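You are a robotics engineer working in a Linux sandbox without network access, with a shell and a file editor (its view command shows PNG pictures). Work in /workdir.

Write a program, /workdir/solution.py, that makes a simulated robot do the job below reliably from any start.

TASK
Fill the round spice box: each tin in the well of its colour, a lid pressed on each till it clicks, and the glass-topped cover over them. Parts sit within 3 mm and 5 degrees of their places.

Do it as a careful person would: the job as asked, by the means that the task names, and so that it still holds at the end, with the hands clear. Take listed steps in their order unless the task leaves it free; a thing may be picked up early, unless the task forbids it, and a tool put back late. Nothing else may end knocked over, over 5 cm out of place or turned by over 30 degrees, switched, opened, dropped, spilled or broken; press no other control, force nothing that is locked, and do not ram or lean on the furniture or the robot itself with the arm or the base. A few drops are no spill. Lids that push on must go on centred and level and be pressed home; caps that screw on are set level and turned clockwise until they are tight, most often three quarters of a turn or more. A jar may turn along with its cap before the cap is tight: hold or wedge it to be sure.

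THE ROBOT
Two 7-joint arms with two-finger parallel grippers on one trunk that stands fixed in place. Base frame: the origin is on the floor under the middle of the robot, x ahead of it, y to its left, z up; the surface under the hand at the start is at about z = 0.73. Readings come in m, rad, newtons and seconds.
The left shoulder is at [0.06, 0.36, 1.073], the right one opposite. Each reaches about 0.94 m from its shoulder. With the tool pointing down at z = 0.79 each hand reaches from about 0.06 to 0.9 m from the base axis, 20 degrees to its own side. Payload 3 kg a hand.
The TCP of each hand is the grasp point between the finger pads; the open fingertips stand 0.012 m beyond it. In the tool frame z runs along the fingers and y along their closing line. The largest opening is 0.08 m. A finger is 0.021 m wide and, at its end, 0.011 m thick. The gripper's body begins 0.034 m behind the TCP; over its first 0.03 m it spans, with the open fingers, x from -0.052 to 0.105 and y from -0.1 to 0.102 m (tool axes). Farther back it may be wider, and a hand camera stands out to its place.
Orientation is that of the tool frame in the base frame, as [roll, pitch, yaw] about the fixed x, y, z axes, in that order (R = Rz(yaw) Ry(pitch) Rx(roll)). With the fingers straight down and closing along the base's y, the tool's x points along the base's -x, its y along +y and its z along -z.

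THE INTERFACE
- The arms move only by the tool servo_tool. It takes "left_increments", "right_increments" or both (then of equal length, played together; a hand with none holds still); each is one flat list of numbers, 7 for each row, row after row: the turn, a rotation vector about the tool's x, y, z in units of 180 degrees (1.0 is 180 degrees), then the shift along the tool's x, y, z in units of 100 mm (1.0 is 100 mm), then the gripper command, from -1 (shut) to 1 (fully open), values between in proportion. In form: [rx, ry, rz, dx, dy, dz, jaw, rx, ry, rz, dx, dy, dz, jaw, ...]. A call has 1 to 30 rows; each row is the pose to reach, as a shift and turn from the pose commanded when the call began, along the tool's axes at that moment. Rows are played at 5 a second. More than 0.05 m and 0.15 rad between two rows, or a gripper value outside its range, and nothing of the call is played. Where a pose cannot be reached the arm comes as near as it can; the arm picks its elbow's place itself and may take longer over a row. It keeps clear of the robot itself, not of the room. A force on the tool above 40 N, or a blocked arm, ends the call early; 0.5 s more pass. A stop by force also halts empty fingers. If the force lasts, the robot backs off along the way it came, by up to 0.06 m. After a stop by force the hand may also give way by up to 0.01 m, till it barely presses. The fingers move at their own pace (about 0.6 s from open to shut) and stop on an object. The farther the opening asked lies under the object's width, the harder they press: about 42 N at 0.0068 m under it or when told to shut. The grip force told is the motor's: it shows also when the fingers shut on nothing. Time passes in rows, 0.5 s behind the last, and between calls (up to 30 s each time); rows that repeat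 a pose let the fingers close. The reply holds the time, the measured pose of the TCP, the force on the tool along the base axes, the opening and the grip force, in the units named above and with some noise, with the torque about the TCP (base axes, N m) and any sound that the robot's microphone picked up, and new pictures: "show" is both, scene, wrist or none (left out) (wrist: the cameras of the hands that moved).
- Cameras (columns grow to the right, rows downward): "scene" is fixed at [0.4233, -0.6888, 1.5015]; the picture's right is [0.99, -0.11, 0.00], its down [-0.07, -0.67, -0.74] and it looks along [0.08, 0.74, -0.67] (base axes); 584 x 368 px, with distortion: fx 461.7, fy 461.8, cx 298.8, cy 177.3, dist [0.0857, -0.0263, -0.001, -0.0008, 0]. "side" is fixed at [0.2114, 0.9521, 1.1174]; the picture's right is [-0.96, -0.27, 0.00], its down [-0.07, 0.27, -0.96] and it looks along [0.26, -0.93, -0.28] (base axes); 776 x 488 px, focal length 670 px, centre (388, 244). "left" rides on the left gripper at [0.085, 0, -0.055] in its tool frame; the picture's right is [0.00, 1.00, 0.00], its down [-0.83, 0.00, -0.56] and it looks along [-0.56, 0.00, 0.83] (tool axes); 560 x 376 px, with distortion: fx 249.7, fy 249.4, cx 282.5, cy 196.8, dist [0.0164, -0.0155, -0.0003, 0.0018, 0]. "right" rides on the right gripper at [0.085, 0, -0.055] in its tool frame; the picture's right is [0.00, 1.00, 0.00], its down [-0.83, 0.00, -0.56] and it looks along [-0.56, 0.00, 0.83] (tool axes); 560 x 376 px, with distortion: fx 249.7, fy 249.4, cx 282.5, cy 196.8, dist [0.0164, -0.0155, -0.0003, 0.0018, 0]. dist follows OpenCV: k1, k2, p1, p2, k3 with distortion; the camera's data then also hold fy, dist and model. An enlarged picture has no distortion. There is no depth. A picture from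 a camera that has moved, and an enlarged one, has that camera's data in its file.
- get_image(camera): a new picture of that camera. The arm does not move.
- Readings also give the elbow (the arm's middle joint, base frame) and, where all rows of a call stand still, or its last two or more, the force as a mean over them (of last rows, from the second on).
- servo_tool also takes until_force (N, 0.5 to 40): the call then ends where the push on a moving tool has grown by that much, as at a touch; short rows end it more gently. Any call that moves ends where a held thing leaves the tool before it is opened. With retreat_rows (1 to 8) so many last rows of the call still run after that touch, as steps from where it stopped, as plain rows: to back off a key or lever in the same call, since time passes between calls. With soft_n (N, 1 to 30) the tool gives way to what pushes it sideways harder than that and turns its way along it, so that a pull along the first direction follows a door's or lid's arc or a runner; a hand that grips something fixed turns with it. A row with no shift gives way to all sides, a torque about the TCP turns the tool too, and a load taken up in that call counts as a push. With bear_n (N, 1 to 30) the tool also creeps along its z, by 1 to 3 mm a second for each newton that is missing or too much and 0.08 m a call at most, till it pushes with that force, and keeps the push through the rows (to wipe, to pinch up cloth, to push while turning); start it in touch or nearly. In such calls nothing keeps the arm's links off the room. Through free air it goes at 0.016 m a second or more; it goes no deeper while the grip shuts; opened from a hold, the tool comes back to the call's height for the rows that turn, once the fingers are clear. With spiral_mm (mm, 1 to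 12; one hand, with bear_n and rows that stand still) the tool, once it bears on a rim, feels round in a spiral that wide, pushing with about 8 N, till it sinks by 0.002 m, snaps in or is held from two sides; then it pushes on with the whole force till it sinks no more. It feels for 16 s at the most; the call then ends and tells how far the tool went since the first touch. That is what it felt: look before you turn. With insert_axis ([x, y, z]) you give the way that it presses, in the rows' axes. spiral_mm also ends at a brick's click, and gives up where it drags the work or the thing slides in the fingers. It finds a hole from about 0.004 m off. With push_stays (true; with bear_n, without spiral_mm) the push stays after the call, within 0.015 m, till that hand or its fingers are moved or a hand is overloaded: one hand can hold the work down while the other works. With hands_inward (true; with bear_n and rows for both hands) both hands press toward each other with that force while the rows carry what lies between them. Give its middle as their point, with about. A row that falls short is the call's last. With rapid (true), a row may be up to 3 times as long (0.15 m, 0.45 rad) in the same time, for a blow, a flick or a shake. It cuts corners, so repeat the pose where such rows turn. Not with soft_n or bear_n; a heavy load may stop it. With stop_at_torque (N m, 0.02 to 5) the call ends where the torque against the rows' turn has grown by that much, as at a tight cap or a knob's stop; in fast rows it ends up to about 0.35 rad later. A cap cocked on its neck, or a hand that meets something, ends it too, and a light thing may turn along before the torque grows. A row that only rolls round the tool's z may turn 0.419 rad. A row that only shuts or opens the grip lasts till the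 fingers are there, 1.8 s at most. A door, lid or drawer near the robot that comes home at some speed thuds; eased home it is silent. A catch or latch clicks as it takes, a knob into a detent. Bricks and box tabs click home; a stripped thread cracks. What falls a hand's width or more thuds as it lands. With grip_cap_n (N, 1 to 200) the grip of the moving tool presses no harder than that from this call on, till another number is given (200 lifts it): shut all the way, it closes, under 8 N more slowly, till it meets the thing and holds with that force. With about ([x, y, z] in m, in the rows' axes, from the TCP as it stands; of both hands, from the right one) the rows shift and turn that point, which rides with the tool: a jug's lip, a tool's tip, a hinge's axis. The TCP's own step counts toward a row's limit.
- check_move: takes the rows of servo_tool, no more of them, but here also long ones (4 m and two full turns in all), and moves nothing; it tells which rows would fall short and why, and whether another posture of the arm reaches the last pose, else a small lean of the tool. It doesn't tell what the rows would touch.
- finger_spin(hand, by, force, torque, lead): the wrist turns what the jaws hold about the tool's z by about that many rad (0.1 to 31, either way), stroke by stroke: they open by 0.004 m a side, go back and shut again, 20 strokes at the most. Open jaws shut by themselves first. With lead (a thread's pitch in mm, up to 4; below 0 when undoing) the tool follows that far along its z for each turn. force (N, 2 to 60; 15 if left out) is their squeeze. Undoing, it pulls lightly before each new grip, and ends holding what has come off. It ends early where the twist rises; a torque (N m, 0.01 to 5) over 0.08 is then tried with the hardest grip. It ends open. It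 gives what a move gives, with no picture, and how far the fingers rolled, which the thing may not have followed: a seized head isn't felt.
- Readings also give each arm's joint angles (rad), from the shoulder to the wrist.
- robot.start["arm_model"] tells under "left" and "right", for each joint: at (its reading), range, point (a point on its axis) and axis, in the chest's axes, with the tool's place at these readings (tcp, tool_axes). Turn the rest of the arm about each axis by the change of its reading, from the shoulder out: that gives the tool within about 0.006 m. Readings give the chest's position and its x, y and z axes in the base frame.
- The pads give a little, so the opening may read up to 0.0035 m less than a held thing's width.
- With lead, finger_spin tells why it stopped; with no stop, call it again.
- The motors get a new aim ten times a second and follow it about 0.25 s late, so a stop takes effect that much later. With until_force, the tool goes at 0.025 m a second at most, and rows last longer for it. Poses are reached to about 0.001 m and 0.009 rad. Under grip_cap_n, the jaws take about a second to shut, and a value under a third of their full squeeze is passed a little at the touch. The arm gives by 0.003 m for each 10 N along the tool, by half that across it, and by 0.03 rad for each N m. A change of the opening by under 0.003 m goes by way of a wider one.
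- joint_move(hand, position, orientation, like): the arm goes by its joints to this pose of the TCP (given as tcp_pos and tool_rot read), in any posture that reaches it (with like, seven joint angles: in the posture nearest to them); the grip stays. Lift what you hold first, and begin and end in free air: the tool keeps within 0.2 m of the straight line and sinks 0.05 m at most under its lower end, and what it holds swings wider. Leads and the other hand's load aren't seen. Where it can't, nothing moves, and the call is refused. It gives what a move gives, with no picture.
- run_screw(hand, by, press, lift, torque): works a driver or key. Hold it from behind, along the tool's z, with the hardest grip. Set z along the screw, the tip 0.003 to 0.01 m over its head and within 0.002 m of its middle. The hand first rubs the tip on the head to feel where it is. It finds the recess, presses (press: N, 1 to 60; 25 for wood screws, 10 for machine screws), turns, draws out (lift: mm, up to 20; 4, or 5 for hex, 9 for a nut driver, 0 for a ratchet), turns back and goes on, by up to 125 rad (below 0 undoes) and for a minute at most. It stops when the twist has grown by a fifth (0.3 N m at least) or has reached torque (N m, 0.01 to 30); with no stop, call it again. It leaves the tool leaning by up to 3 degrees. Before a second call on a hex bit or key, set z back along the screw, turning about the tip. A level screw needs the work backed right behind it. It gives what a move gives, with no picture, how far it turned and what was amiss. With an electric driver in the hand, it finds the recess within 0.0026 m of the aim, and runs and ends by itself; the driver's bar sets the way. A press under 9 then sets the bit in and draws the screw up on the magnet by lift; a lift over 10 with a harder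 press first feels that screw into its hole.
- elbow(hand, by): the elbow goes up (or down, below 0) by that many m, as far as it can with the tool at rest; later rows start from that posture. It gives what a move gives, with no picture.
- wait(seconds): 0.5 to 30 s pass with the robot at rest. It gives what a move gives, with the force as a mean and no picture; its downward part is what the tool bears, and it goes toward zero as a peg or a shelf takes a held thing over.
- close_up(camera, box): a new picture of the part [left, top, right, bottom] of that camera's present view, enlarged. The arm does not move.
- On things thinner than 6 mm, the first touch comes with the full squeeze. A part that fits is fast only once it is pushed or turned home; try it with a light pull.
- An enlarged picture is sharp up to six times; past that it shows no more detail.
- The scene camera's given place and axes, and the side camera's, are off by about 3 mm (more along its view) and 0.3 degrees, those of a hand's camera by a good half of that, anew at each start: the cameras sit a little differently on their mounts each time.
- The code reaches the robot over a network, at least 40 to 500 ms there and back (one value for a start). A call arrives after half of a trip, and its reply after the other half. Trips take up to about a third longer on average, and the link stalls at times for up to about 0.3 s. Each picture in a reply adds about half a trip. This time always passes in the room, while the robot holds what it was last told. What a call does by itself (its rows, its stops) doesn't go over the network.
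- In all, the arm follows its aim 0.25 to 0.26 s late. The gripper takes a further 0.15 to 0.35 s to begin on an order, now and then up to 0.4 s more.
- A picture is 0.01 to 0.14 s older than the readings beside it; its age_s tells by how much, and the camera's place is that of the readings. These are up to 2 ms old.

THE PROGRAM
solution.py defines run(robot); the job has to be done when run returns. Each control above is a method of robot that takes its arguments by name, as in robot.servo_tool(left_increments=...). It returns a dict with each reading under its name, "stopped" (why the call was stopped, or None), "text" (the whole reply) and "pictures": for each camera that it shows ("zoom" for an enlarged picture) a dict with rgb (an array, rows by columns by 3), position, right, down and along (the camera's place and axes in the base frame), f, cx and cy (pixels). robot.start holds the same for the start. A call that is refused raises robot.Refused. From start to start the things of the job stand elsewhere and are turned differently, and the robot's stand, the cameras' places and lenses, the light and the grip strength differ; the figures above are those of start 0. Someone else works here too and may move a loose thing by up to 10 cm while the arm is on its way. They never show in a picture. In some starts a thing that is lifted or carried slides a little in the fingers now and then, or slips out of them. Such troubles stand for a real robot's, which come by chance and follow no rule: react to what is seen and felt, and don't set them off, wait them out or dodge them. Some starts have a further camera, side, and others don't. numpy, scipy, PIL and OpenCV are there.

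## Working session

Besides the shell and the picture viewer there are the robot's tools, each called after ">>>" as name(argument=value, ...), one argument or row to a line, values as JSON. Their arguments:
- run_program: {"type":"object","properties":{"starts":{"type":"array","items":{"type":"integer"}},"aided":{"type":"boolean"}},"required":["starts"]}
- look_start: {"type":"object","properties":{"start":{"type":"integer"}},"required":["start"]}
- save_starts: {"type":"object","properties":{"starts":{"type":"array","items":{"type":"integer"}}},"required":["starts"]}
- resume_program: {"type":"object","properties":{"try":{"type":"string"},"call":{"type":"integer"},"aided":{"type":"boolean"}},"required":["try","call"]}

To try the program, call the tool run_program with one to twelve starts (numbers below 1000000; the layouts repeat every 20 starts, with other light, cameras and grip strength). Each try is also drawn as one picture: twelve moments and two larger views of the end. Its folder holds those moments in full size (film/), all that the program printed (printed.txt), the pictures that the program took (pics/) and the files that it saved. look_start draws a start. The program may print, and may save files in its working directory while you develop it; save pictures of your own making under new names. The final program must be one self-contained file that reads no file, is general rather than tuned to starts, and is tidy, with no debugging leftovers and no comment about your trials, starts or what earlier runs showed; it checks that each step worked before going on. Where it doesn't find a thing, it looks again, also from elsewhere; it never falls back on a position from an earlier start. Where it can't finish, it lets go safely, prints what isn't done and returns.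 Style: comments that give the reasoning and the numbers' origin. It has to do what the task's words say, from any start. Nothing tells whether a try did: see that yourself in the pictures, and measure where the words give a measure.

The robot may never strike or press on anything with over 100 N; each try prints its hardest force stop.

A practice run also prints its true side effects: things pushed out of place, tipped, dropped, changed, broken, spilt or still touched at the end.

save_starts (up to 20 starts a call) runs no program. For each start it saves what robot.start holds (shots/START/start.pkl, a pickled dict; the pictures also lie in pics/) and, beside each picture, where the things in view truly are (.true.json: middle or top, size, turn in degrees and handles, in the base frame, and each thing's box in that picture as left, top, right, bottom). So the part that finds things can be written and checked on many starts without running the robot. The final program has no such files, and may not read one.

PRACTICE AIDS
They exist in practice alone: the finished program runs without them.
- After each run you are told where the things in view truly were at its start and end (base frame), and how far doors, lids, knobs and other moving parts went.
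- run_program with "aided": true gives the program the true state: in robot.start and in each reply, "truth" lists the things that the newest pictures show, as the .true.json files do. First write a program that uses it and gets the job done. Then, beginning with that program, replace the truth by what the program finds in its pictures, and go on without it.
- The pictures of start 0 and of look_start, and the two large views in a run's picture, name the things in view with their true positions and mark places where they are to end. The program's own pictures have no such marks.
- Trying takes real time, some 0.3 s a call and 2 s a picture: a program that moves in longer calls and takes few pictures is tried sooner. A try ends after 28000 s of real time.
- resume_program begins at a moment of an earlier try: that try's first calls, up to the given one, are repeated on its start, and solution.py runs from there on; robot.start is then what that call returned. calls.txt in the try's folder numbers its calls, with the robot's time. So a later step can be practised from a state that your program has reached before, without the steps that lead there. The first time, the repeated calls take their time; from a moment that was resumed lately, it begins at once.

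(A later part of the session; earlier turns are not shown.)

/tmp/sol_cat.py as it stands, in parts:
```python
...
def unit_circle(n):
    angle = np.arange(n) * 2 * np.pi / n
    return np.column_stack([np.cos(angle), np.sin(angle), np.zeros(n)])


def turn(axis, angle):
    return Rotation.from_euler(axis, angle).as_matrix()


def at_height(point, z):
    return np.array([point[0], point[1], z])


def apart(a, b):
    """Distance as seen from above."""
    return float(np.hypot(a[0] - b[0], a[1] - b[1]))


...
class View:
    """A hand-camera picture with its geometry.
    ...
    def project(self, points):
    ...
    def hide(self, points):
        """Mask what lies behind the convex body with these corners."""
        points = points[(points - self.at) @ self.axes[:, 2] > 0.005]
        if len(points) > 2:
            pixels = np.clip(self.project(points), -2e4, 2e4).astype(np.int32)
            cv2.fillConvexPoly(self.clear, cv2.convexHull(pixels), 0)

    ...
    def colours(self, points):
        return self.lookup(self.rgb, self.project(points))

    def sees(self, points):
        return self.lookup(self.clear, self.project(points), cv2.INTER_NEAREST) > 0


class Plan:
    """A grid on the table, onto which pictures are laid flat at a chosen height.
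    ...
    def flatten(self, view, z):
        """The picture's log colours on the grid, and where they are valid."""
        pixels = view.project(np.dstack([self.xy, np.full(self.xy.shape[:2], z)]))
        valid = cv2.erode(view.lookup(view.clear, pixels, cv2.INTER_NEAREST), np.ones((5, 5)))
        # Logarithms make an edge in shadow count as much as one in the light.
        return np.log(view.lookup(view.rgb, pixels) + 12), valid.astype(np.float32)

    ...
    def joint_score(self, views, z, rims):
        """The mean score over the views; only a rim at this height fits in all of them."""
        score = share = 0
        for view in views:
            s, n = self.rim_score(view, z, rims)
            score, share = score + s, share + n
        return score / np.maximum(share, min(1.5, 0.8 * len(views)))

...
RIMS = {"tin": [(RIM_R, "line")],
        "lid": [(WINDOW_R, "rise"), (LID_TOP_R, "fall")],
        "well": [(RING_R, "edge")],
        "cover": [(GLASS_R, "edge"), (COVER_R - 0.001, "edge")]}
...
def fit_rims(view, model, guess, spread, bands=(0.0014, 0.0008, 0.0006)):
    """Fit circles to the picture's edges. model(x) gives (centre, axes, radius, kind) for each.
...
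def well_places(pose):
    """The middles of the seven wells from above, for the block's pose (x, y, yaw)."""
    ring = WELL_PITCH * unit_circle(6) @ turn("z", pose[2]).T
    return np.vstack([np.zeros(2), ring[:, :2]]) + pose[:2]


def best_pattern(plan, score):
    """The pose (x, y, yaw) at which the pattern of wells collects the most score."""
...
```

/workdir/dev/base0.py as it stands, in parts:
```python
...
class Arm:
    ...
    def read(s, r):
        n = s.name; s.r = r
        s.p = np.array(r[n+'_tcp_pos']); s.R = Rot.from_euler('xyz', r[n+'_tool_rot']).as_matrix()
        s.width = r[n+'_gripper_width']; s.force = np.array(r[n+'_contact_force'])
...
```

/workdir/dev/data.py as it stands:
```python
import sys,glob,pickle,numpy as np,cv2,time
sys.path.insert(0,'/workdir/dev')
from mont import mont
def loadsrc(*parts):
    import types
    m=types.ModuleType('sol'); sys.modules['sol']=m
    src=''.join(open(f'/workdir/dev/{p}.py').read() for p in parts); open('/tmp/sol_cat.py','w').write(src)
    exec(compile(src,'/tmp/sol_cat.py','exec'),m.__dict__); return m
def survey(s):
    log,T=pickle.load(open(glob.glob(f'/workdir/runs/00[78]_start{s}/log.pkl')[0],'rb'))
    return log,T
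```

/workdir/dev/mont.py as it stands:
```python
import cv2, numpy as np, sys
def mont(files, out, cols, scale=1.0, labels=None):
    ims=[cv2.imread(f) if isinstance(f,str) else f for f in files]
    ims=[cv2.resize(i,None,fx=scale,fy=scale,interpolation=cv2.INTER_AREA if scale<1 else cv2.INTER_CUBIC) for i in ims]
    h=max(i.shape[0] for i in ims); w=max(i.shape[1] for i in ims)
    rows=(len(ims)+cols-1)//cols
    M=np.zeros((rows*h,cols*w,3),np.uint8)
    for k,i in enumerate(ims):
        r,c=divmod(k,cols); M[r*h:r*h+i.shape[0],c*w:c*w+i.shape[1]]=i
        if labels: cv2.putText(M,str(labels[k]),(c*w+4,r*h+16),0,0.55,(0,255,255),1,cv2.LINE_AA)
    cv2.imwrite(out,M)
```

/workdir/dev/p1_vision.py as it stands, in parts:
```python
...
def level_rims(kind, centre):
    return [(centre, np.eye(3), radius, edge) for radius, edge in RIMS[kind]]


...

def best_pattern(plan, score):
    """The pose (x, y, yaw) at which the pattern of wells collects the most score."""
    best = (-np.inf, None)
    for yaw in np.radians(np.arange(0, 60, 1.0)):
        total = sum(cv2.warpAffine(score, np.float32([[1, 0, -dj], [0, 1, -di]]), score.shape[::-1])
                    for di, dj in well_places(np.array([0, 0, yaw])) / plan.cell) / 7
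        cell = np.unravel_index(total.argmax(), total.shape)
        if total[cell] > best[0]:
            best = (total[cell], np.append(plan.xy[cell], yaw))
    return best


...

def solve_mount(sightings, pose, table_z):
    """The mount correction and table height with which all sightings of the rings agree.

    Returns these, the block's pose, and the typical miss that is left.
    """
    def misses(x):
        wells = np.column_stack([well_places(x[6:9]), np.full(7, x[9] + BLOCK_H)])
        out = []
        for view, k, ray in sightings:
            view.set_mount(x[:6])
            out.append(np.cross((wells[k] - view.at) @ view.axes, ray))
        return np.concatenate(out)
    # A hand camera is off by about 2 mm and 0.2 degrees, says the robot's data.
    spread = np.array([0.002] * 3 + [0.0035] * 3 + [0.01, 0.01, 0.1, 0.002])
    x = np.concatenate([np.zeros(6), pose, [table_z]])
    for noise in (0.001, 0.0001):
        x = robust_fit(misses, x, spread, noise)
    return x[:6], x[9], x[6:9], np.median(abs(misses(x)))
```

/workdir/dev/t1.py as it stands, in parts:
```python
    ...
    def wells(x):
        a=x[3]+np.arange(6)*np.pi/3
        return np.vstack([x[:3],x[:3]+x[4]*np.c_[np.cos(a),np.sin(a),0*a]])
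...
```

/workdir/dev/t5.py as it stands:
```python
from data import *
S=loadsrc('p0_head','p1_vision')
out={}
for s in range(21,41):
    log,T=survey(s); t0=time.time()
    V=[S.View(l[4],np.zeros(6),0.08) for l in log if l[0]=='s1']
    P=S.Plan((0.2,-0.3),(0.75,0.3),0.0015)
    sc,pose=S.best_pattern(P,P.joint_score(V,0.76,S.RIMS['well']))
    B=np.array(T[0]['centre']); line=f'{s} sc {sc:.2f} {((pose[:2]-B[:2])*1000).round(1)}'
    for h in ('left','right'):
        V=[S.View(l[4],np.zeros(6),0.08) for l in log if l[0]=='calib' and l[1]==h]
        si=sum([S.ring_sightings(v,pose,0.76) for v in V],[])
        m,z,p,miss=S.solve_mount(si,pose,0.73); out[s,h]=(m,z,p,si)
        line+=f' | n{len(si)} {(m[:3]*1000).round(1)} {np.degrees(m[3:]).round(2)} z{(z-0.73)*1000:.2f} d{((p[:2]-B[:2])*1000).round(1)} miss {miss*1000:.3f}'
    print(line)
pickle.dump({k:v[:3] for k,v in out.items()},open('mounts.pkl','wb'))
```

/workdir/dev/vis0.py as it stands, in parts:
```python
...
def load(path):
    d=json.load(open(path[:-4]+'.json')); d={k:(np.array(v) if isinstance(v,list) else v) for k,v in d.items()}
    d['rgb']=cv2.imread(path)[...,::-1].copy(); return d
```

View /workdir/dev/m0.png

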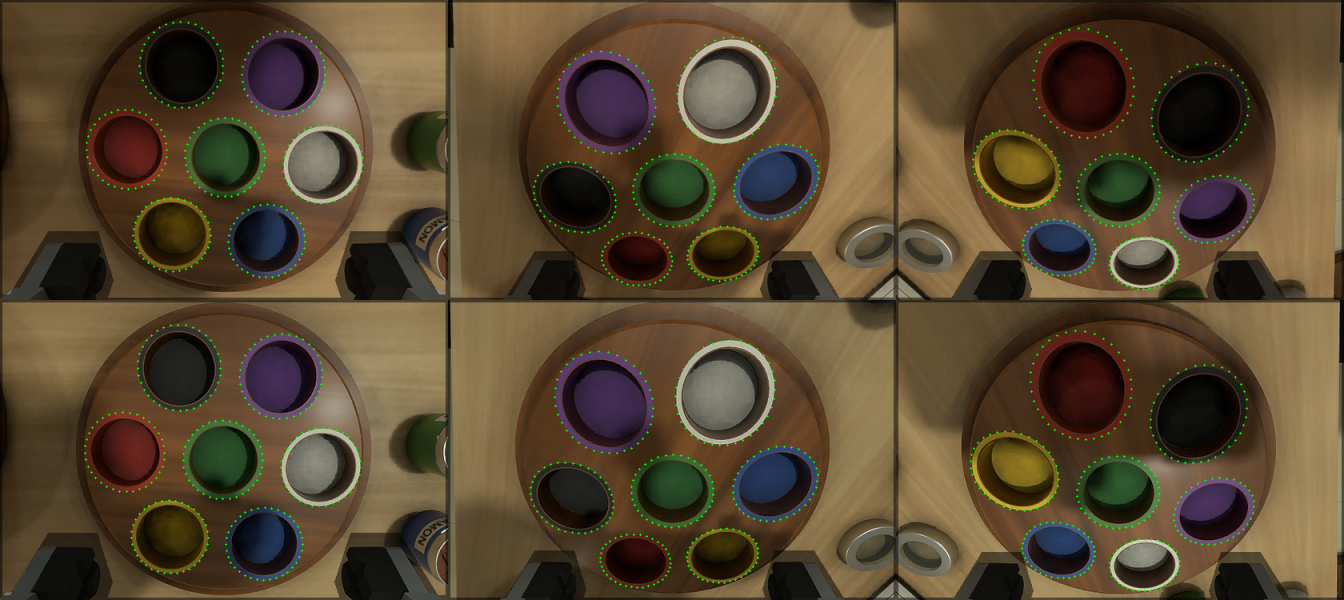

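```bash
cd /workdir/dev; cat > t5c.py <<'E'
from data import *
S=loadsrc('p0_head','p1_vision')
for s in range(21,41):
    log,T=survey(s)
    V=[S.View(l[4],np.zeros(6),0.08) for l in log if l[0]=='s1']
    P=S.Plan((0.2,-0.3),(0.75,0.3),0.0015)
    sc,pose=S.best_pattern(P,P.joint_score(V,0.76,S.RIMS['well']))
    line=f'{s}'
    for h in ('left','right'):
        V=[S.View(l[4],np.zeros(6),0.08) for l in log if l[0]=='calib' and l[1]==h]
        line+=' ||'
        for v in V:
            z=0.76
            plan = S.Plan(pose[:2] - 0.115, pose[:2] + 0.115, 0.0008)
            sc, sp = S.best_pattern(plan, plan.joint_score([v], z, S.RIMS["well"]))
            x,f,se=S.fit_rims(v, lambda x: [(S.at_height(pl,x[3]),np.eye(3),x[4],'edge') for pl in S.well_places(x[:3])],[*sp,z,S.RING_R], [0.002, 0.002,0.02,0.003,0.001])
            line+=f' | z{(x[3]-z)*1000:5.1f} r{x[4]*1000:.2f} f{f:.2f}'
    print(line)
E
python3 t5c.py
```

```text
21 || | z -2.8 r27.44 f0.94 | z -2.8 r27.50 f0.84 | z -2.8 r27.45 f0.95 || | z -1.3 r27.42 f0.93 | z -1.2 r27.45 f0.96 | z -1.3 r27.41 f0.89
22 || | z -3.6 r27.47 f0.89 | z -2.8 r27.54 f0.88 | z -3.0 r27.50 f0.82 || | z -1.1 r27.49 f0.88 | z -0.3 r27.55 f0.86 | z -0.6 r27.54 f0.78
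23 || | z -2.9 r27.43 f0.97 | z -2.7 r27.49 f0.85 | z -2.4 r27.46 f0.89 || | z -2.4 r27.57 f0.77 | z -2.3 r27.67 f0.79 | z -1.9 r27.62 f0.66
24 || | z -3.6 r27.50 f0.84 | z -3.4 r27.55 f0.88 | z -3.5 r27.52 f0.74 || | z -0.0 r27.47 f0.88 | z  0.5 r27.51 f0.89 | z  0.0 r27.46 f0.85
25 || | z -0.6 r27.44 f0.94 | z -0.1 r27.50 f0.90 | z  0.1 r27.43 f0.93 || | z -4.1 r27.50 f0.90 | z -3.7 r27.57 f0.84 | z -3.6 r27.52 f0.80
26 || | z -6.0 r27.58 f0.73 | z -5.6 r27.68 f0.70 | z -5.6 r27.59 f0.70 || | z -3.0 r27.46 f0.93 | z -2.8 r27.51 f0.92 | z -2.7 r27.46 f0.90
27 || | z -3.7 r27.54 f0.80 | z -3.5 r27.63 f0.78 | z -3.0 r27.58 f0.75 || | z  0.1 r27.47 f0.92 | z  0.3 r27.54 f0.86 | z  0.5 r27.47 f0.86
28 || | z -0.2 r27.47 f0.92 | z -0.1 r27.54 f0.85 | z -0.3 r27.49 f0.86 || | z  2.5 r27.57 f0.74 | z  2.6 r27.68 f0.77 | z  2.2 r27.57 f0.65
29 || | z -0.3 r27.51 f0.81 | z -1.1 r27.59 f0.83 | z -1.0 r27.50 f0.73 || | z -1.5 r27.43 f0.95 | z -1.3 r27.47 f0.95 | z -1.2 r27.43 f0.94
30 || | z -3.8 r27.42 f0.96 | z -2.7 r27.46 f0.93 | z -2.7 r27.42 f0.95 || | z -2.4 r27.46 f0.90 | z -1.8 r27.51 f0.91 | z -1.9 r27.45 f0.80
31 || | z -3.2 r27.47 f0.93 | z -3.4 r27.55 f0.80 | z -3.4 r27.52 f0.81 || | z -3.1 r27.50 f0.87 | z -3.1 r27.56 f0.86 | z -3.3 r27.53 f0.81
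32 || | z  0.3 r27.48 f0.89 | z  0.5 r27.52 f0.92 | z  0.3 r27.48 f0.83 || | z -2.6 r27.53 f0.81 | z -1.4 r27.57 f0.84 | z -1.4 r27.55 f0.65
33 || | z  1.0 r27.55 f0.80 | z  1.1 r27.66 f0.77 | z  1.4 r27.65 f0.68 || | z -3.0 r27.43 f0.95 | z -2.5 r27.47 f0.94 | z -2.5 r27.43 f0.97
34 || | z  2.7 r27.55 f0.77 | z  2.0 r27.63 f0.79 | z  2.4 r27.57 f0.72 || | z -0.7 r27.60 f0.74 | z -0.8 r27.69 f0.77 | z -0.6 r27.62 f0.54
35 || | z  1.7 r27.52 f0.81 | z  1.4 r27.59 f0.84 | z  1.8 r27.53 f0.69 || | z -5.9 r27.48 f0.89 | z -4.6 r27.55 f0.86 | z -4.3 r27.48 f0.79
36 || | z  0.2 r27.47 f0.83 | z  0.2 r27.56 f0.76 | z  0.1 r27.51 f0.84 || | z -1.2 r27.45 f0.88 | z -1.1 r27.52 f0.86 | z -1.0 r27.47 f0.85
37 || | z  3.3 r27.53 f0.78 | z  1.9 r27.62 f0.72 | z  2.3 r27.60 f0.75 || | z  1.4 r27.46 f0.91 | z  1.5 r27.53 f0.87 | z  1.6 r27.48 f0.85
38 || | z  2.4 r27.47 f0.84 | z  2.1 r27.54 f0.84 | z  1.9 r27.46 f0.81 || | z -2.5 r27.42 f0.91 | z -1.7 r27.45 f0.94 | z -1.9 r27.41 f0.84
39 || | z -6.5 r27.44 f0.97 | z  0.2 r26.91 f0.27 | z -1.3 r26.98 f0.28 || | z -2.3 r27.48 f0.92 | z -2.2 r27.54 f0.84 | z -2.1 r27.51 f0.84
40 || | z  0.8 r27.57 f0.76 | z  0.5 r27.64 f0.80 | z  0.4 r27.56 f0.69 || | z -4.0 r27.55 f0.78 | z -3.2 r27.60 f0.86 | z -3.5 r27.52 f0.67
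```

```bash
cd /workdir/dev; python3 - <<'E'
import re
s=open('p1_vision.py').read()
a=s.index('def best_pattern'); b=s.index('def solve_mount')
s=s[:a]+'''def best_pattern(plan, score, yaws):
    """The score and pose (x, y, yaw) of the best fit of the pattern of wells."""
    best = (-np.inf, None)
    for yaw in yaws:
        total = sum(cv2.warpAffine(score, np.float32([[1, 0, -dj], [0, 1, -di]]), score.shape[::-1])
                    for di, dj in well_places(np.array([0, 0, yaw])) / plan.cell) / 7
        cell = np.unravel_index(total.argmax(), total.shape)
        if total[cell] > best[0]:
            best = (total[cell], np.append(plan.xy[cell], yaw))
    return best


def ring_sightings(view, pose, z):
    """Where a view that isn't calibrated yet shows the painted rings: rays in its axes."""
    # A camera that sits up to 8 mm nearer or farther sees the block at another height.
    plan = Plan(pose[:2] - 0.115, pose[:2] + 0.115, 0.001)
    yaws = pose[2] + np.radians(np.arange(-2, 2.1, 0.5))
    _, pose, z = max(((*best_pattern(plan, plan.joint_score([view], h, RIMS["well"]), yaws), h)
                      for h in z + np.arange(-0.009, 0.01, 0.003)), key=lambda fit: fit[0])
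    (*pose, z), _, _ = fit_rims(
        view, lambda x: [rim for place in well_places(x) for rim in level_rims("well", at_height(place, x[3]))],
        [*pose, z], [0.002, 0.002, 0.02, 0.003])
    sightings = []
    for k, place in enumerate(well_places(np.array(pose))):
        xy, fits, seen = fit_rims(view, lambda x: level_rims("well", at_height(x, z)),
                                  place, [0.001, 0.001], bands=(0.0008, 0.0006))
        if fits > 0.4 and seen > 0.7:
            ray = (at_height(xy, z) - view.at) @ view.axes
            sightings.append((view, k, ray / np.linalg.norm(ray)))
    return sightings


'''+s[b:]
s=s.replace("spread = np.array([0.002] * 3 + [0.0035] * 3","spread = np.array([0.002, 0.002, 0.004] + [0.0035] * 3")
open('p1_vision.py','w').write(s)
E
sed -i "s/S.RIMS\['well'\]))/S.RIMS['well']),np.radians(np.arange(60)))/" t5.py
sed -i "s/line=f'{s} sc {sc:.2f}/line=f'{s} {B[2]}/" t5.py
time python3 t5.py
```

```text
21 0.745 [-1.   0.5] | n21 [-0.   1.1 -2.4] [-0.22 -0.08  0.05] z0.27 d[-0.2 -0.1] miss 0.015 | n21 [ 1.3  0.5 -0.3] [ 0.07 -0.11  0.01] z-0.82 d[-0.1  0.8] miss 0.012
22 0.745 [ 1. -1.] | n21 [ 1.5 -0.9 -3.5] [-0.06 -0.01  0.09] z-0.05 d[-0.6  0.1] miss 0.024 | n21 [ 0.2 -1.3 -1.1] [0.   0.16 0.05] z-0.05 d[0.5 0.1] miss 0.026
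23 0.745 [ 1.  -0.5] | n21 [-1.4 -0.8 -2. ] [-0.16  0.26 -0.11] z-0.72 d[ 0.5 -0.3] miss 0.026 | n21 [-1.9 -0.5 -1.6] [-0.09  0.17 -0.05] z-0.76 d[-0.6 -0.6] miss 0.048
24 0.745 [0.5 0.5] | n21 [ 0.5  0.8 -2.1] [-0.    0.09 -0.06] z-1.20 d[ 0.  -0.3] miss 0.018 | n21 [ 0.6 -0.2 -0.1] [-0.06 -0.18  0.09] z0.30 d[-1.  -0.7] miss 0.027
25 0.745 [-0.5 -1. ] | n21 [-0.7 -1.   0. ] [-0.13 -0.02 -0.01] z-0.28 d[-0.5  1.1] miss 0.020 | n21 [ 0.4 -1.1 -2.7] [-0.14  0.08  0.12] z-1.47 d[0.8 0.6] miss 0.024
26 0.745 [-2.   0.5] | n21 [ 1.3  1.6 -5.3] [-0.18  0.07  0.03] z0.03 d[-0.2 -1.3] miss 0.037 | n21 [-1.6  0.6 -2.6] [-0.07  0.04 -0.05] z-0.02 d[-1.  -0.3] miss 0.020
27 0.745 [-1.5  0.5] | n21 [-0.4  0.1 -3.3] [-0.13  0.39 -0.19] z-0.10 d[-0.5 -0.3] miss 0.041 | n21 [1.7 0.  1.1] [-0.12 -0.11  0.11] z-0.30 d[-1.   0.8] miss 0.026
28 0.745 [-1.5  1.5] | n21 [-0.1 -0.4  0.5] [-0.18 -0.14  0.17] z-0.52 d[ 0.  -1.1] miss 0.021 | n21 [-2.3 -0.6  3.1] [-0.03  0.04  0.04] z-0.57 d[-1.2 -0.6] miss 0.043
29 0.745 [-1.  -0.5] | n21 [0.6 1.6 1.3] [-0.1  -0.11  0.09] z-1.23 d[ 0.3 -0.4] miss 0.022 | n21 [-0.5 -0.5 -1.2] [-0.08  0.18 -0.17] z-0.27 d[-0.5 -0.8] miss 0.017
30 0.745 [2.  0.5] | n21 [-0.5 -1.8 -3.1] [-0.12 -0.1   0.09] z-0.55 d[ 0.4 -0.8] miss 0.014 | n21 [ 0.5 -0.5 -2.2] [ 0.    0.11 -0.19] z-0.15 d[-0.4 -1.5] miss 0.022
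31 0.745 [ 0.5 -2. ] | n21 [-1.3  0.1 -2.8] [-0.26  0.2   0.02] z-0.29 d[ 0.5 -0.5] miss 0.017 | n21 [ 0.4  1.1 -2.5] [-0.1   0.07  0.03] z-0.30 d[-0.3 -1. ] miss 0.023
32 0.745 [ 1. -3.] | n21 [-0.3  0.3  1. ] [-0.04  0.23 -0.22] z-0.27 d[-0.2  0.6] miss 0.034 | n21 [-0.5 -2.2 -2.3] [ 0.04  0.24 -0.12] z-0.60 d[ 0.3 -0.4] miss 0.032
33 0.745 [ 0.5 -2. ] | n21 [ 0.6 -1.8  2.2] [-0.09  0.08  0.1 ] z-1.36 d[1.6 0. ] miss 0.027 | n21 [ 2.2 -0.7 -2.3] [-0.12 -0.26  0.27] z-0.51 d[ 0.7 -0.7] miss 0.020
34 0.745 [ 1.5 -0.5] | n21 [-0.7 -0.   3.9] [-0.25  0.13 -0.06] z-0.70 d[0.8 1.2] miss 0.037 | n21 [-0.5 -0.6  0.1] [-0.14 -0.05  0.1 ] z-0.85 d[1.3 0.5] miss 0.027
35 0.745 [ 1.5 -3.5] | n21 [-0.6 -0.2  2.7] [ 0.02  0.19 -0.09] z-0.90 d[-0.6 -0.2] miss 0.042 | n21 [-0.6 -2.1 -5.7] [-0.05  0.13 -0.11] z-0.31 d[-1.2  0.7] miss 0.027
36 0.745 [-1.5 -1. ] | n21 [-0.6  0.3  0.5] [-0.19  0.09 -0.02] z0.20 d[ 1.1 -0.5] miss 0.025 | n21 [-0.3  0.3 -0.4] [-0.09 -0.05  0.04] z-0.38 d[-0.1 -1. ] miss 0.019
37 0.745 [-1.5  2. ] | n21 [-0.6  1.1  4.6] [-0.15 -0.13  0.29] z-1.05 d[-0.3  0.2] miss 0.026 | n21 [ 0.4 -1.4  1.4] [-0.1  -0.08  0.15] z-0.09 d[0.  1.2] miss 0.021
38 0.745 [2. 0.] | n21 [-0.2  0.4  3.3] [-0.08 -0.33  0.25] z-0.55 d[ 0.8 -0.1] miss 0.023 | n21 [ 0.4 -1.3 -2.4] [ 0.06 -0.25  0.12] z-0.33 d[ 0.3 -1.4] miss 0.014
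39 0.745 [0.5 2.5] | n21 [ 0.1 -1.  -5.9] [0.02 0.04 0.01] z-0.78 d[-0.5  0.5] miss 0.012 | n21 [-1.1  0.4 -2.1] [-0.11  0.13  0.01] z0.14 d[0.2 1.2] miss 0.018
40 0.745 [ 0.5 -2. ] | n21 [-1.  -0.1  1.6] [-0.12 -0.03  0.07] z-0.68 d[-0.8  0.5] miss 0.034 | n21 [ 2.1 -0.7 -3.1] [-0.01 -0.09  0.1 ] z-1.01 d[0.4 0.3] miss 0.031
real	2m47.375s
user	2m46.858s
sys	0m5.318s
```

```bash
cd /workdir/dev; python3 - <<'E'
from data import *
ims=[];labs=[]
for s in (28,32):
    log,T=survey(s)
    for l in log:
        if l[0][0]=='s': ims.append(l[4]['rgb'][...,::-1].copy()); labs.append(f'{s} {l[0]} {l[1]} {l[2].round(2)}')
mont(ims,'m0.png',3,0.9,labs)
for t in T: print({k:v for k,v in t.items() if k not in('box','boxes')})
E
```

```text
{'name': 'round spice block', 'centre': [0.574, 0.063, 0.745], 'size': [0.212, 0.212, 0.03], 'yaw': -87.0, 'tilt': 0, 'foot_top_z': [0.73, 0.76]}
{'name': 'green cardamom tin', 'centre': [0.554, 0.228, 0.752], 'size': [0.046, 0.046, 0.044], 'yaw': 143.0, 'tilt': 0, 'foot_top_z': [0.73, 0.774]}
{'name': 'red cloves tin', 'centre': [0.877, 0.283, 0.752], 'size': [0.046, 0.046, 0.044], 'yaw': -159.0, 'tilt': 0, 'foot_top_z': [0.73, 0.774]}
{'name': 'yellow ginger tin', 'centre': [0.437, 0.354, 0.752], 'size': [0.046, 0.046, 0.044], 'yaw': -68.0, 'tilt': 0, 'foot_top_z': [0.73, 0.774]}
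{'name': 'blue cinnamon tin', 'centre': [0.638, 0.248, 0.752], 'size': [0.046, 0.046, 0.044], 'yaw': -161.0, 'tilt': 0, 'foot_top_z': [0.73, 0.774]}
{'name': 'white pepper tin', 'centre': [0.482, 0.23, 0.752], 'size': [0.046, 0.046, 0.044], 'yaw': -86.0, 'tilt': 0, 'foot_top_z': [0.73, 0.774]}
{'name': 'purple fennel tin', 'centre': [0.546, 0.337, 0.752], 'size': [0.046, 0.046, 0.044], 'yaw': 138.0, 'tilt': 0, 'foot_top_z': [0.73, 0.774]}
{'name': 'black nutmeg tin', 'centre': [0.713, 0.372, 0.752], 'size': [0.046, 0.046, 0.044], 'yaw': 138.0, 'tilt': 0, 'foot_top_z': [0.73, 0.774]}
{'name': 'glass-topped cover', 'centre': [0.563, -0.173, 0.768], 'size': [0.212, 0.212, 0.076], 'yaw': 0.0, 'tilt': 0, 'foot_top_z': [0.73, 0.806]}
{'name': 'window lid', 'centre': [0.779, 0.284, 0.736], 'size': [0.051, 0.051, 0.012], 'yaw': 29.0, 'tilt': 0, 'foot_top_z': [0.73, 0.742]}
{'name': 'window lid', 'centre': [0.737, 0.16, 0.736], 'size': [0.051, 0.051, 0.012], 'yaw': 79.0, 'tilt': 0, 'foot_top_z': [0.73, 0.742]}
{'name': 'window lid', 'centre': [0.73, 0.088, 0.736], 'size': [0.051, 0.051, 0.012], 'yaw': 90.0, 'tilt': 0, 'foot_top_z': [0.73, 0.742]}
{'name': 'window lid', 'centre': [0.739, -0.032, 0.736], 'size': [0.051, 0.051, 0.012], 'yaw': 102.0, 'tilt': 0, 'foot_top_z': [0.73, 0.742]}
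{'name': 'window lid', 'centre': [0.729, -0.133, 0.736], 'size': [0.051, 0.051, 0.012], 'yaw': 137.0, 'tilt': 0, 'foot_top_z': [0.73, 0.742]}
{'name': 'window lid', 'centre': [0.847, -0.263, 0.736], 'size': [0.051, 0.051, 0.012], 'yaw': 113.0, 'tilt': 0, 'foot_top_z': [0.73, 0.742]}
{'name': 'window lid', 'centre': [0.724, -0.229, 0.736], 'size': [0.051, 0.051, 0.012], 'yaw': 77.0, 'tilt': 0, 'foot_top_z': [0.73, 0.742]}
```

View /workdir/dev/m0.png

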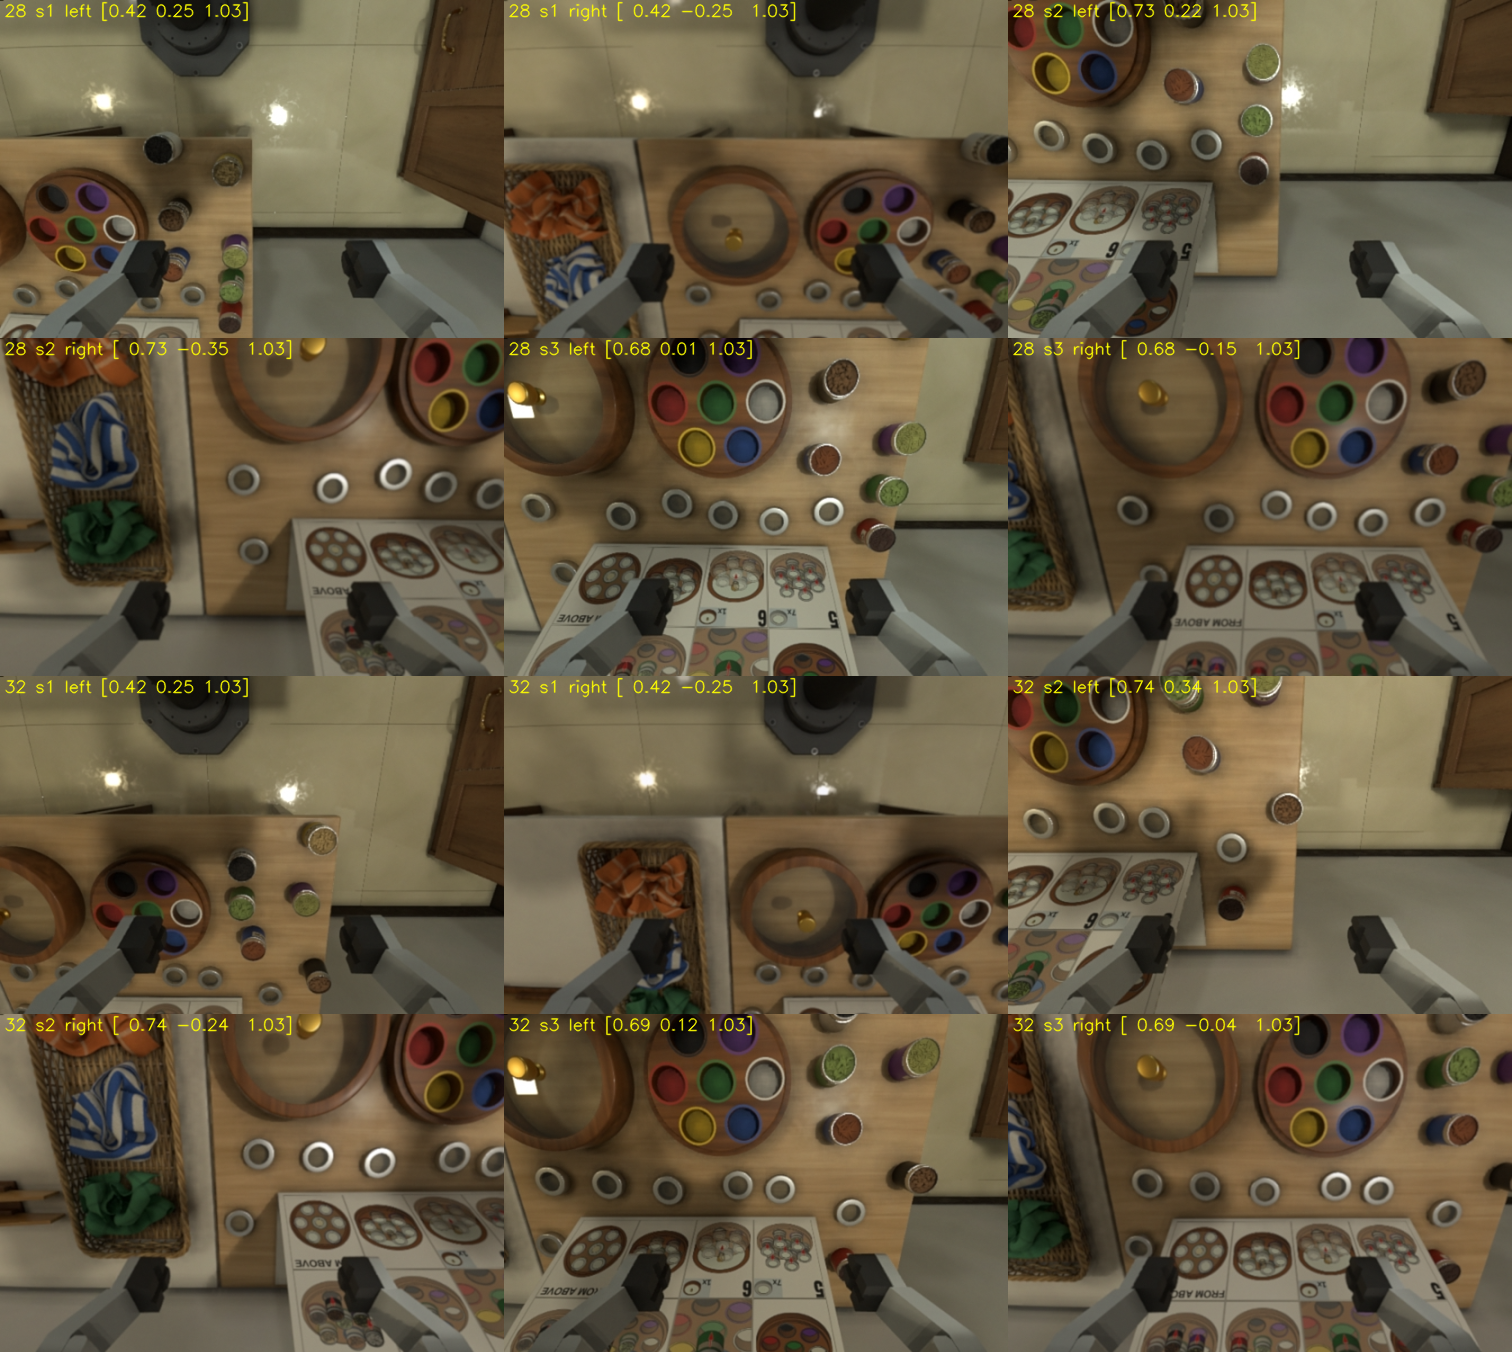

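```bash
cd /workdir/dev; cat > t6.py <<'E'
from data import *
S=loadsrc('p0_head','p1_vision')
M=pickle.load(open('mounts.pkl','rb'))
def find_card(plan, views, z, nearest):
    rise = share = 0
    for view in views:
        image, valid = plan.flatten(view, z)
        slope = np.gradient(cv2.GaussianBlur(image[..., 2], (0, 0), 1), axis=0)
        rise, share = rise + valid * slope / np.hypot(slope, 0.05), share + valid
    rise = np.float32(rise / np.maximum(share, 1))
    n = int(0.25 / plan.cell)
    i, j = np.mgrid[-n // 4:n // 4 + 1, -n:n + 1] * plan.cell
    best = (-np.inf, None)
    for yaw in np.radians(np.arange(-12, 12.1, 0.5)):
        across, along = i * np.cos(yaw) + j * np.sin(yaw), j * np.cos(yaw) - i * np.sin(yaw)
        line = np.maximum(0, 1 - abs(across) / plan.cell)
        kernel = np.where(abs(along) < S.CARD_WIDTH / 2, line, -line)
        total = cv2.filter2D(rise, -1, np.float32(kernel / kernel.clip(0).sum()), borderType=cv2.BORDER_CONSTANT)
        total[plan.xy[..., 0] < nearest] = -1
        cell = np.unravel_index(total.argmax(), total.shape)
        if total[cell] > best[0]:
            best = (total[cell], np.append(plan.xy[cell], yaw))
    return best
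ims=[];C={}
for s in range(21,41):
    log,T=survey(s); t0=time.time()
    V=[S.View(l[4],M[s,l[1]][0],0.08) for l in log if l[0][0]=='s']
    P=S.Plan((0.2,-0.52),(1.0,0.48),0.002)
    B=M[s,'left'][2]
    sc,c=find_card(P,V,0.73,B[0]+0.11); C[s]=c
    print(s,round(sc,2),c[:2].round(3),np.degrees(c[2]).round(1),(c[:2]-B[:2]).round(3),round(time.time()-t0,1))
    v=V[4]; im=np.uint8(v.rgb[...,::-1]).copy()
    q=np.array([[0.265*np.tan(np.pi/6),.21,.265],[0,.21,0],[0,-.21,0],[0.265*np.tan(np.pi/6),-.21,.265]])@S.turn('z',c[2]).T+[c[0],c[1],0.73]
    for a,b in zip(q[:-1],q[1:]):
        for u in v.project(np.linspace(a,b,30)): cv2.circle(im,(int(u[0]+.5),int(u[1]+.5)),1,(0,0,255),-1)
    ims.append(im[170:])
mont(ims,'m0.png',4,0.7)
pickle.dump(C,open('cards.pkl','wb'))
E
python3 t6.py
```

```text
21 0.91 [ 0.706 -0.038] 0.0 [ 0.241 -0.024] 3.6
22 0.94 [0.696 0.048] 2.5 [ 0.246 -0.031] 3.8
23 0.9 [ 0.64  -0.006] -1.5 [ 0.252 -0.041] 3.8
24 0.93 [ 0.648 -0.14 ] 2.5 [ 0.243 -0.111] 3.6
25 0.92 [ 0.734 -0.002] 1.0 [ 0.232 -0.043] 3.6
26 0.91 [ 0.646 -0.054] 0.0 [ 0.246 -0.027] 3.3
27 0.96 [ 0.646 -0.048] -0.5 [ 0.237 -0.028] 3.1
28 0.87 [ 0.79 -0.08] -1.0 [ 0.23  -0.025] 3.0
29 0.91 [0.75  0.052] -1.0 [ 0.24  -0.028] 3.1
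30 0.98 [ 0.64  -0.068] 1.0 [ 0.22  -0.041] 2.7
31 0.93 [0.704 0.064] -1.0 [ 0.257 -0.028] 3.1
32 0.88 [0.796 0.016] 0.0 [ 0.222 -0.048] 3.8
33 0.92 [0.696 0.012] 1.0 [ 0.259 -0.011] 3.6
34 0.95 [0.742 0.032] 1.0 [ 0.238 -0.052] 3.4
35 0.98 [0.678 0.038] 0.0 [ 0.212 -0.033] 3.4
36 0.93 [ 0.652 -0.024] 0.0 [ 0.241 -0.003] 3.7
37 0.96 [ 0.64  -0.034] 0.5 [ 0.26  -0.062] 3.7
38 0.9 [0.744 0.068] 0.0 [ 0.251 -0.019] 3.6
39 1.01 [ 0.7   -0.124] 0.0 [ 0.26  -0.049] 3.4
40 0.92 [0.696 0.044] -0.5 [ 0.244 -0.034] 2.8
```

View /workdir/dev/m0.png

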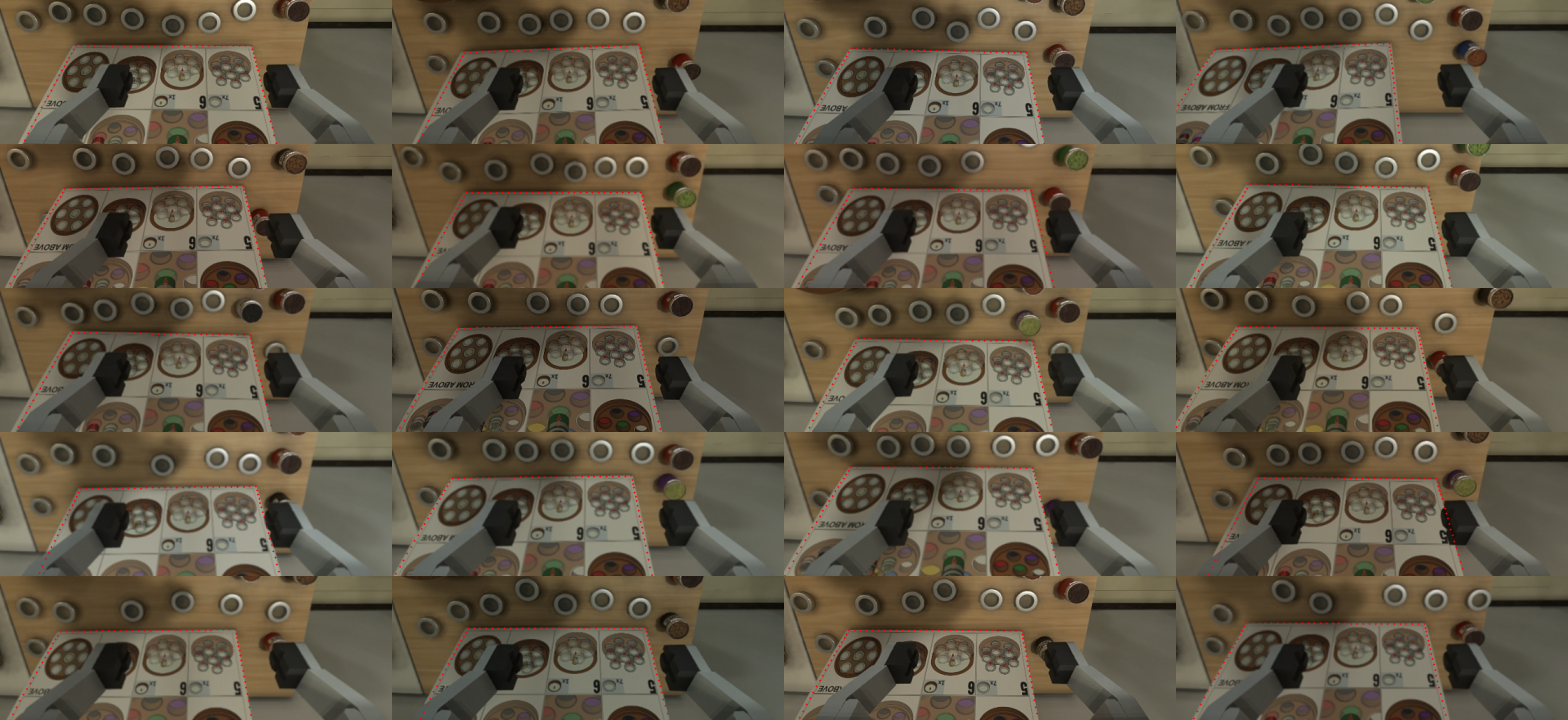

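```bash
cd /workdir/dev; cat > t7.py <<'E'
from data import *
S=loadsrc('p0_head','p1_vision')
M=pickle.load(open('mounts.pkl','rb')); C=pickle.load(open('cards.pkl','rb'))
names=['green','red','yellow','blue','white','purple','black']
def cyl(c,r,z0,z1): return np.vstack([S.at_height(c,z)+r*S.unit_circle(16) for z in (z0,z1)])
rows=[];D={}
for s in range(21,41):
    log,T=survey(s)
    V=[S.View(l[4],M[s,l[1]][0],0.08) for l in log if l[0][0]=='s']
    c=C[s]; q=np.array([[0.265*np.tan(np.pi/6),.21,.265],[0,.21,0],[0,-.21,0],[0.265*np.tan(np.pi/6),-.21,.265]])@S.turn('z',c[2]).T+[c[0],c[1],0.73]
    for v in V: v.hide(q)
    tins={t['name'].split()[0]:np.array(t['centre']) for t in T if t['name'].endswith('tin')}
    B=M[s,'left'][2]
    # table colour per view
    ring=S.at_height(B,0.73)+0.125*S.unit_circle(60)
    row=[]
    for n in names:
        p=tins[n]; sam=[];W=[];strips=[]
        for v in V:
            d=v.at-p; a=np.arctan2(d[1],d[0]); sinv=np.hypot(*d[:2])/np.linalg.norm(d)
            ang=a+np.linspace(-0.8,0.8,9); hs=np.linspace(0.005,0.017,5)
            pts=np.array([[[p[0]+.023*np.cos(x),p[1]+.023*np.sin(x),0.73+h] for x in ang] for h in hs])
            keep=v.clear.copy()
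            for m,o in tins.items():
                if m!=n and S.apart(o,v.at)<S.apart(p,v.at): v.hide(cyl(o,0.025,0.73,0.776))
            v.hide(cyl(B,0.107,0.73,0.761))
            ok=v.sees(pts); v.clear=keep
            px=0.012*sinv/np.linalg.norm(d)*250
            if ok.mean()>0.3 and px>1.5:
                sam.append(np.median(v.colours(pts)[ok],axis=0)); W.append(px*ok.mean())
        col=np.average(sam,axis=0,weights=np.square(W)) if sam else np.zeros(3)
        D[s,n]=(col,max(W+[0]),len(W))
        row.append(np.tile(col,(24,40,1)))
    row.append(np.zeros((24,10,3)))
    wp=S.well_places(B)
    for k in range(7):
        pts=S.at_height(wp[k],0.76)+0.026*S.unit_circle(36)
        col=np.median(np.vstack([v.colours(pts)[v.sees(pts)] for v in [S.View(l[4],M[s,l[1]][0],0.08) for l in log if l[0]=='calib']]),axis=0)
        row.append(np.tile(col,(24,40,1))); D[s,k]=col
    print(s,[(round(D[s,n][1],1),D[s,n][2]) for n in names])
    rows.append(np.hstack(row))
cv2.imwrite('m0.png',np.uint8(np.clip(np.vstack(rows)[...,::-1]*1.5,0,255)))
pickle.dump(D,open('cols.pkl','wb'))
for n in names:
    X=np.log(np.array([D[s,n][0] for s in range(21,41)])+5); F=np.c_[X[:,0]-X[:,1],X[:,2]-X[:,1],X[:,1]]
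    print(n,np.median(np.exp(X)-5,axis=0).round(),F.mean(0).round(2),F.std(0).round(2))
E
python3 t7.py 2>&1 | sed 's/np.float64//g'
```

```text
21 [((4.2), 5), ((4.2), 3), (0, 0), ((4.1), 5), (0, 0), ((4.2), 4), ((4.2), 3)]
22 [((4.0), 4), ((4.2), 4), ((2.8), 2), ((4.0), 4), ((4.1), 2), ((4.2), 4), ((3.8), 3)]
23 [((4.2), 3), ((4.2), 4), ((4.2), 2), ((4.0), 5), ((3.9), 3), ((3.7), 3), ((4.0), 3)]
24 [((4.2), 5), ((4.2), 3), ((1.9), 1), ((4.1), 4), ((4.1), 5), ((4.2), 3), ((4.2), 3)]
25 [((4.0), 5), ((4.1), 3), ((3.6), 3), ((4.0), 5), ((3.4), 3), ((4.2), 4), ((4.2), 3)]
26 [((4.2), 5), ((4.2), 3), ((2.8), 2), ((4.2), 5), ((4.2), 4), ((4.2), 3), ((4.2), 3)]
27 [((4.2), 3), ((4.2), 5), ((2.0), 2), ((4.1), 5), ((4.2), 4), ((4.2), 3), ((4.2), 3)]
28 [((4.3), 4), ((4.2), 3), ((2.4), 1), ((4.1), 5), ((4.3), 2), ((4.3), 4), ((4.2), 5)]
29 [((4.2), 3), ((4.2), 3), ((2.0), 2), ((4.1), 4), ((4.1), 5), ((4.2), 4), ((4.0), 3)]
30 [((4.2), 5), ((4.2), 4), ((2.1), 1), ((4.2), 5), ((2.3), 1), ((4.2), 3), ((4.2), 3)]
31 [((4.1), 4), ((4.2), 4), ((2.6), 3), ((4.0), 4), ((4.1), 2), ((4.1), 4), ((4.2), 3)]
32 [((4.1), 4), ((3.7), 3), ((2.8), 1), ((4.1), 5), ((2.9), 3), ((3.9), 4), ((4.2), 3)]
33 [((4.0), 5), ((4.2), 4), ((4.2), 2), ((4.2), 3), ((2.8), 2), ((4.0), 5), ((4.2), 4)]
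34 [((4.1), 4), ((4.3), 4), ((2.8), 3), ((4.0), 4), ((2.1), 2), ((4.2), 4), ((4.2), 3)]
35 [((4.0), 4), ((4.2), 3), ((3.0), 2), ((4.1), 4), ((2.6), 2), ((4.2), 2), ((4.2), 3)]
36 [((4.2), 4), ((3.8), 2), ((2.4), 2), ((4.2), 5), ((4.0), 4), ((4.2), 5), ((4.2), 3)]
37 [((4.1), 4), ((4.3), 4), ((3.8), 2), ((4.1), 5), ((4.1), 2), ((3.7), 3), ((4.2), 3)]
38 [((4.1), 4), ((4.2), 3), ((3.4), 3), ((4.0), 4), ((4.1), 2), ((4.2), 4), ((4.3), 4)]
39 [((4.2), 5), ((4.2), 4), ((4.0), 4), ((4.2), 5), ((4.2), 4), ((4.2), 4), ((4.2), 4)]
40 [((4.1), 4), ((4.2), 4), ((4.1), 3), ((4.1), 4), ((1.9), 2), ((3.7), 4), ((3.9), 3)]
green [36. 43. 17.] [-0.17 -0.77  3.83] [0.06 0.07 0.12]
red [59. 21. 10.] [ 0.9  -0.54  3.26] [0.09 0.04 0.1 ]
yellow [75. 55. 12.] [ 0.26 -1.13  3.98] [0.07 0.36 0.56]
blue [32. 32. 38.] [-0.    0.15  3.62] [0.03 0.03 0.12]
white [78. 67. 48.] [ 0.14 -0.27  4.14] [0.04 0.07 0.59]
purple [44. 27. 33.] [0.43 0.2  3.43] [0.05 0.1  0.1 ]
black [28. 21. 11.] [ 0.23 -0.49  3.23] [0.03 0.03 0.11]
```

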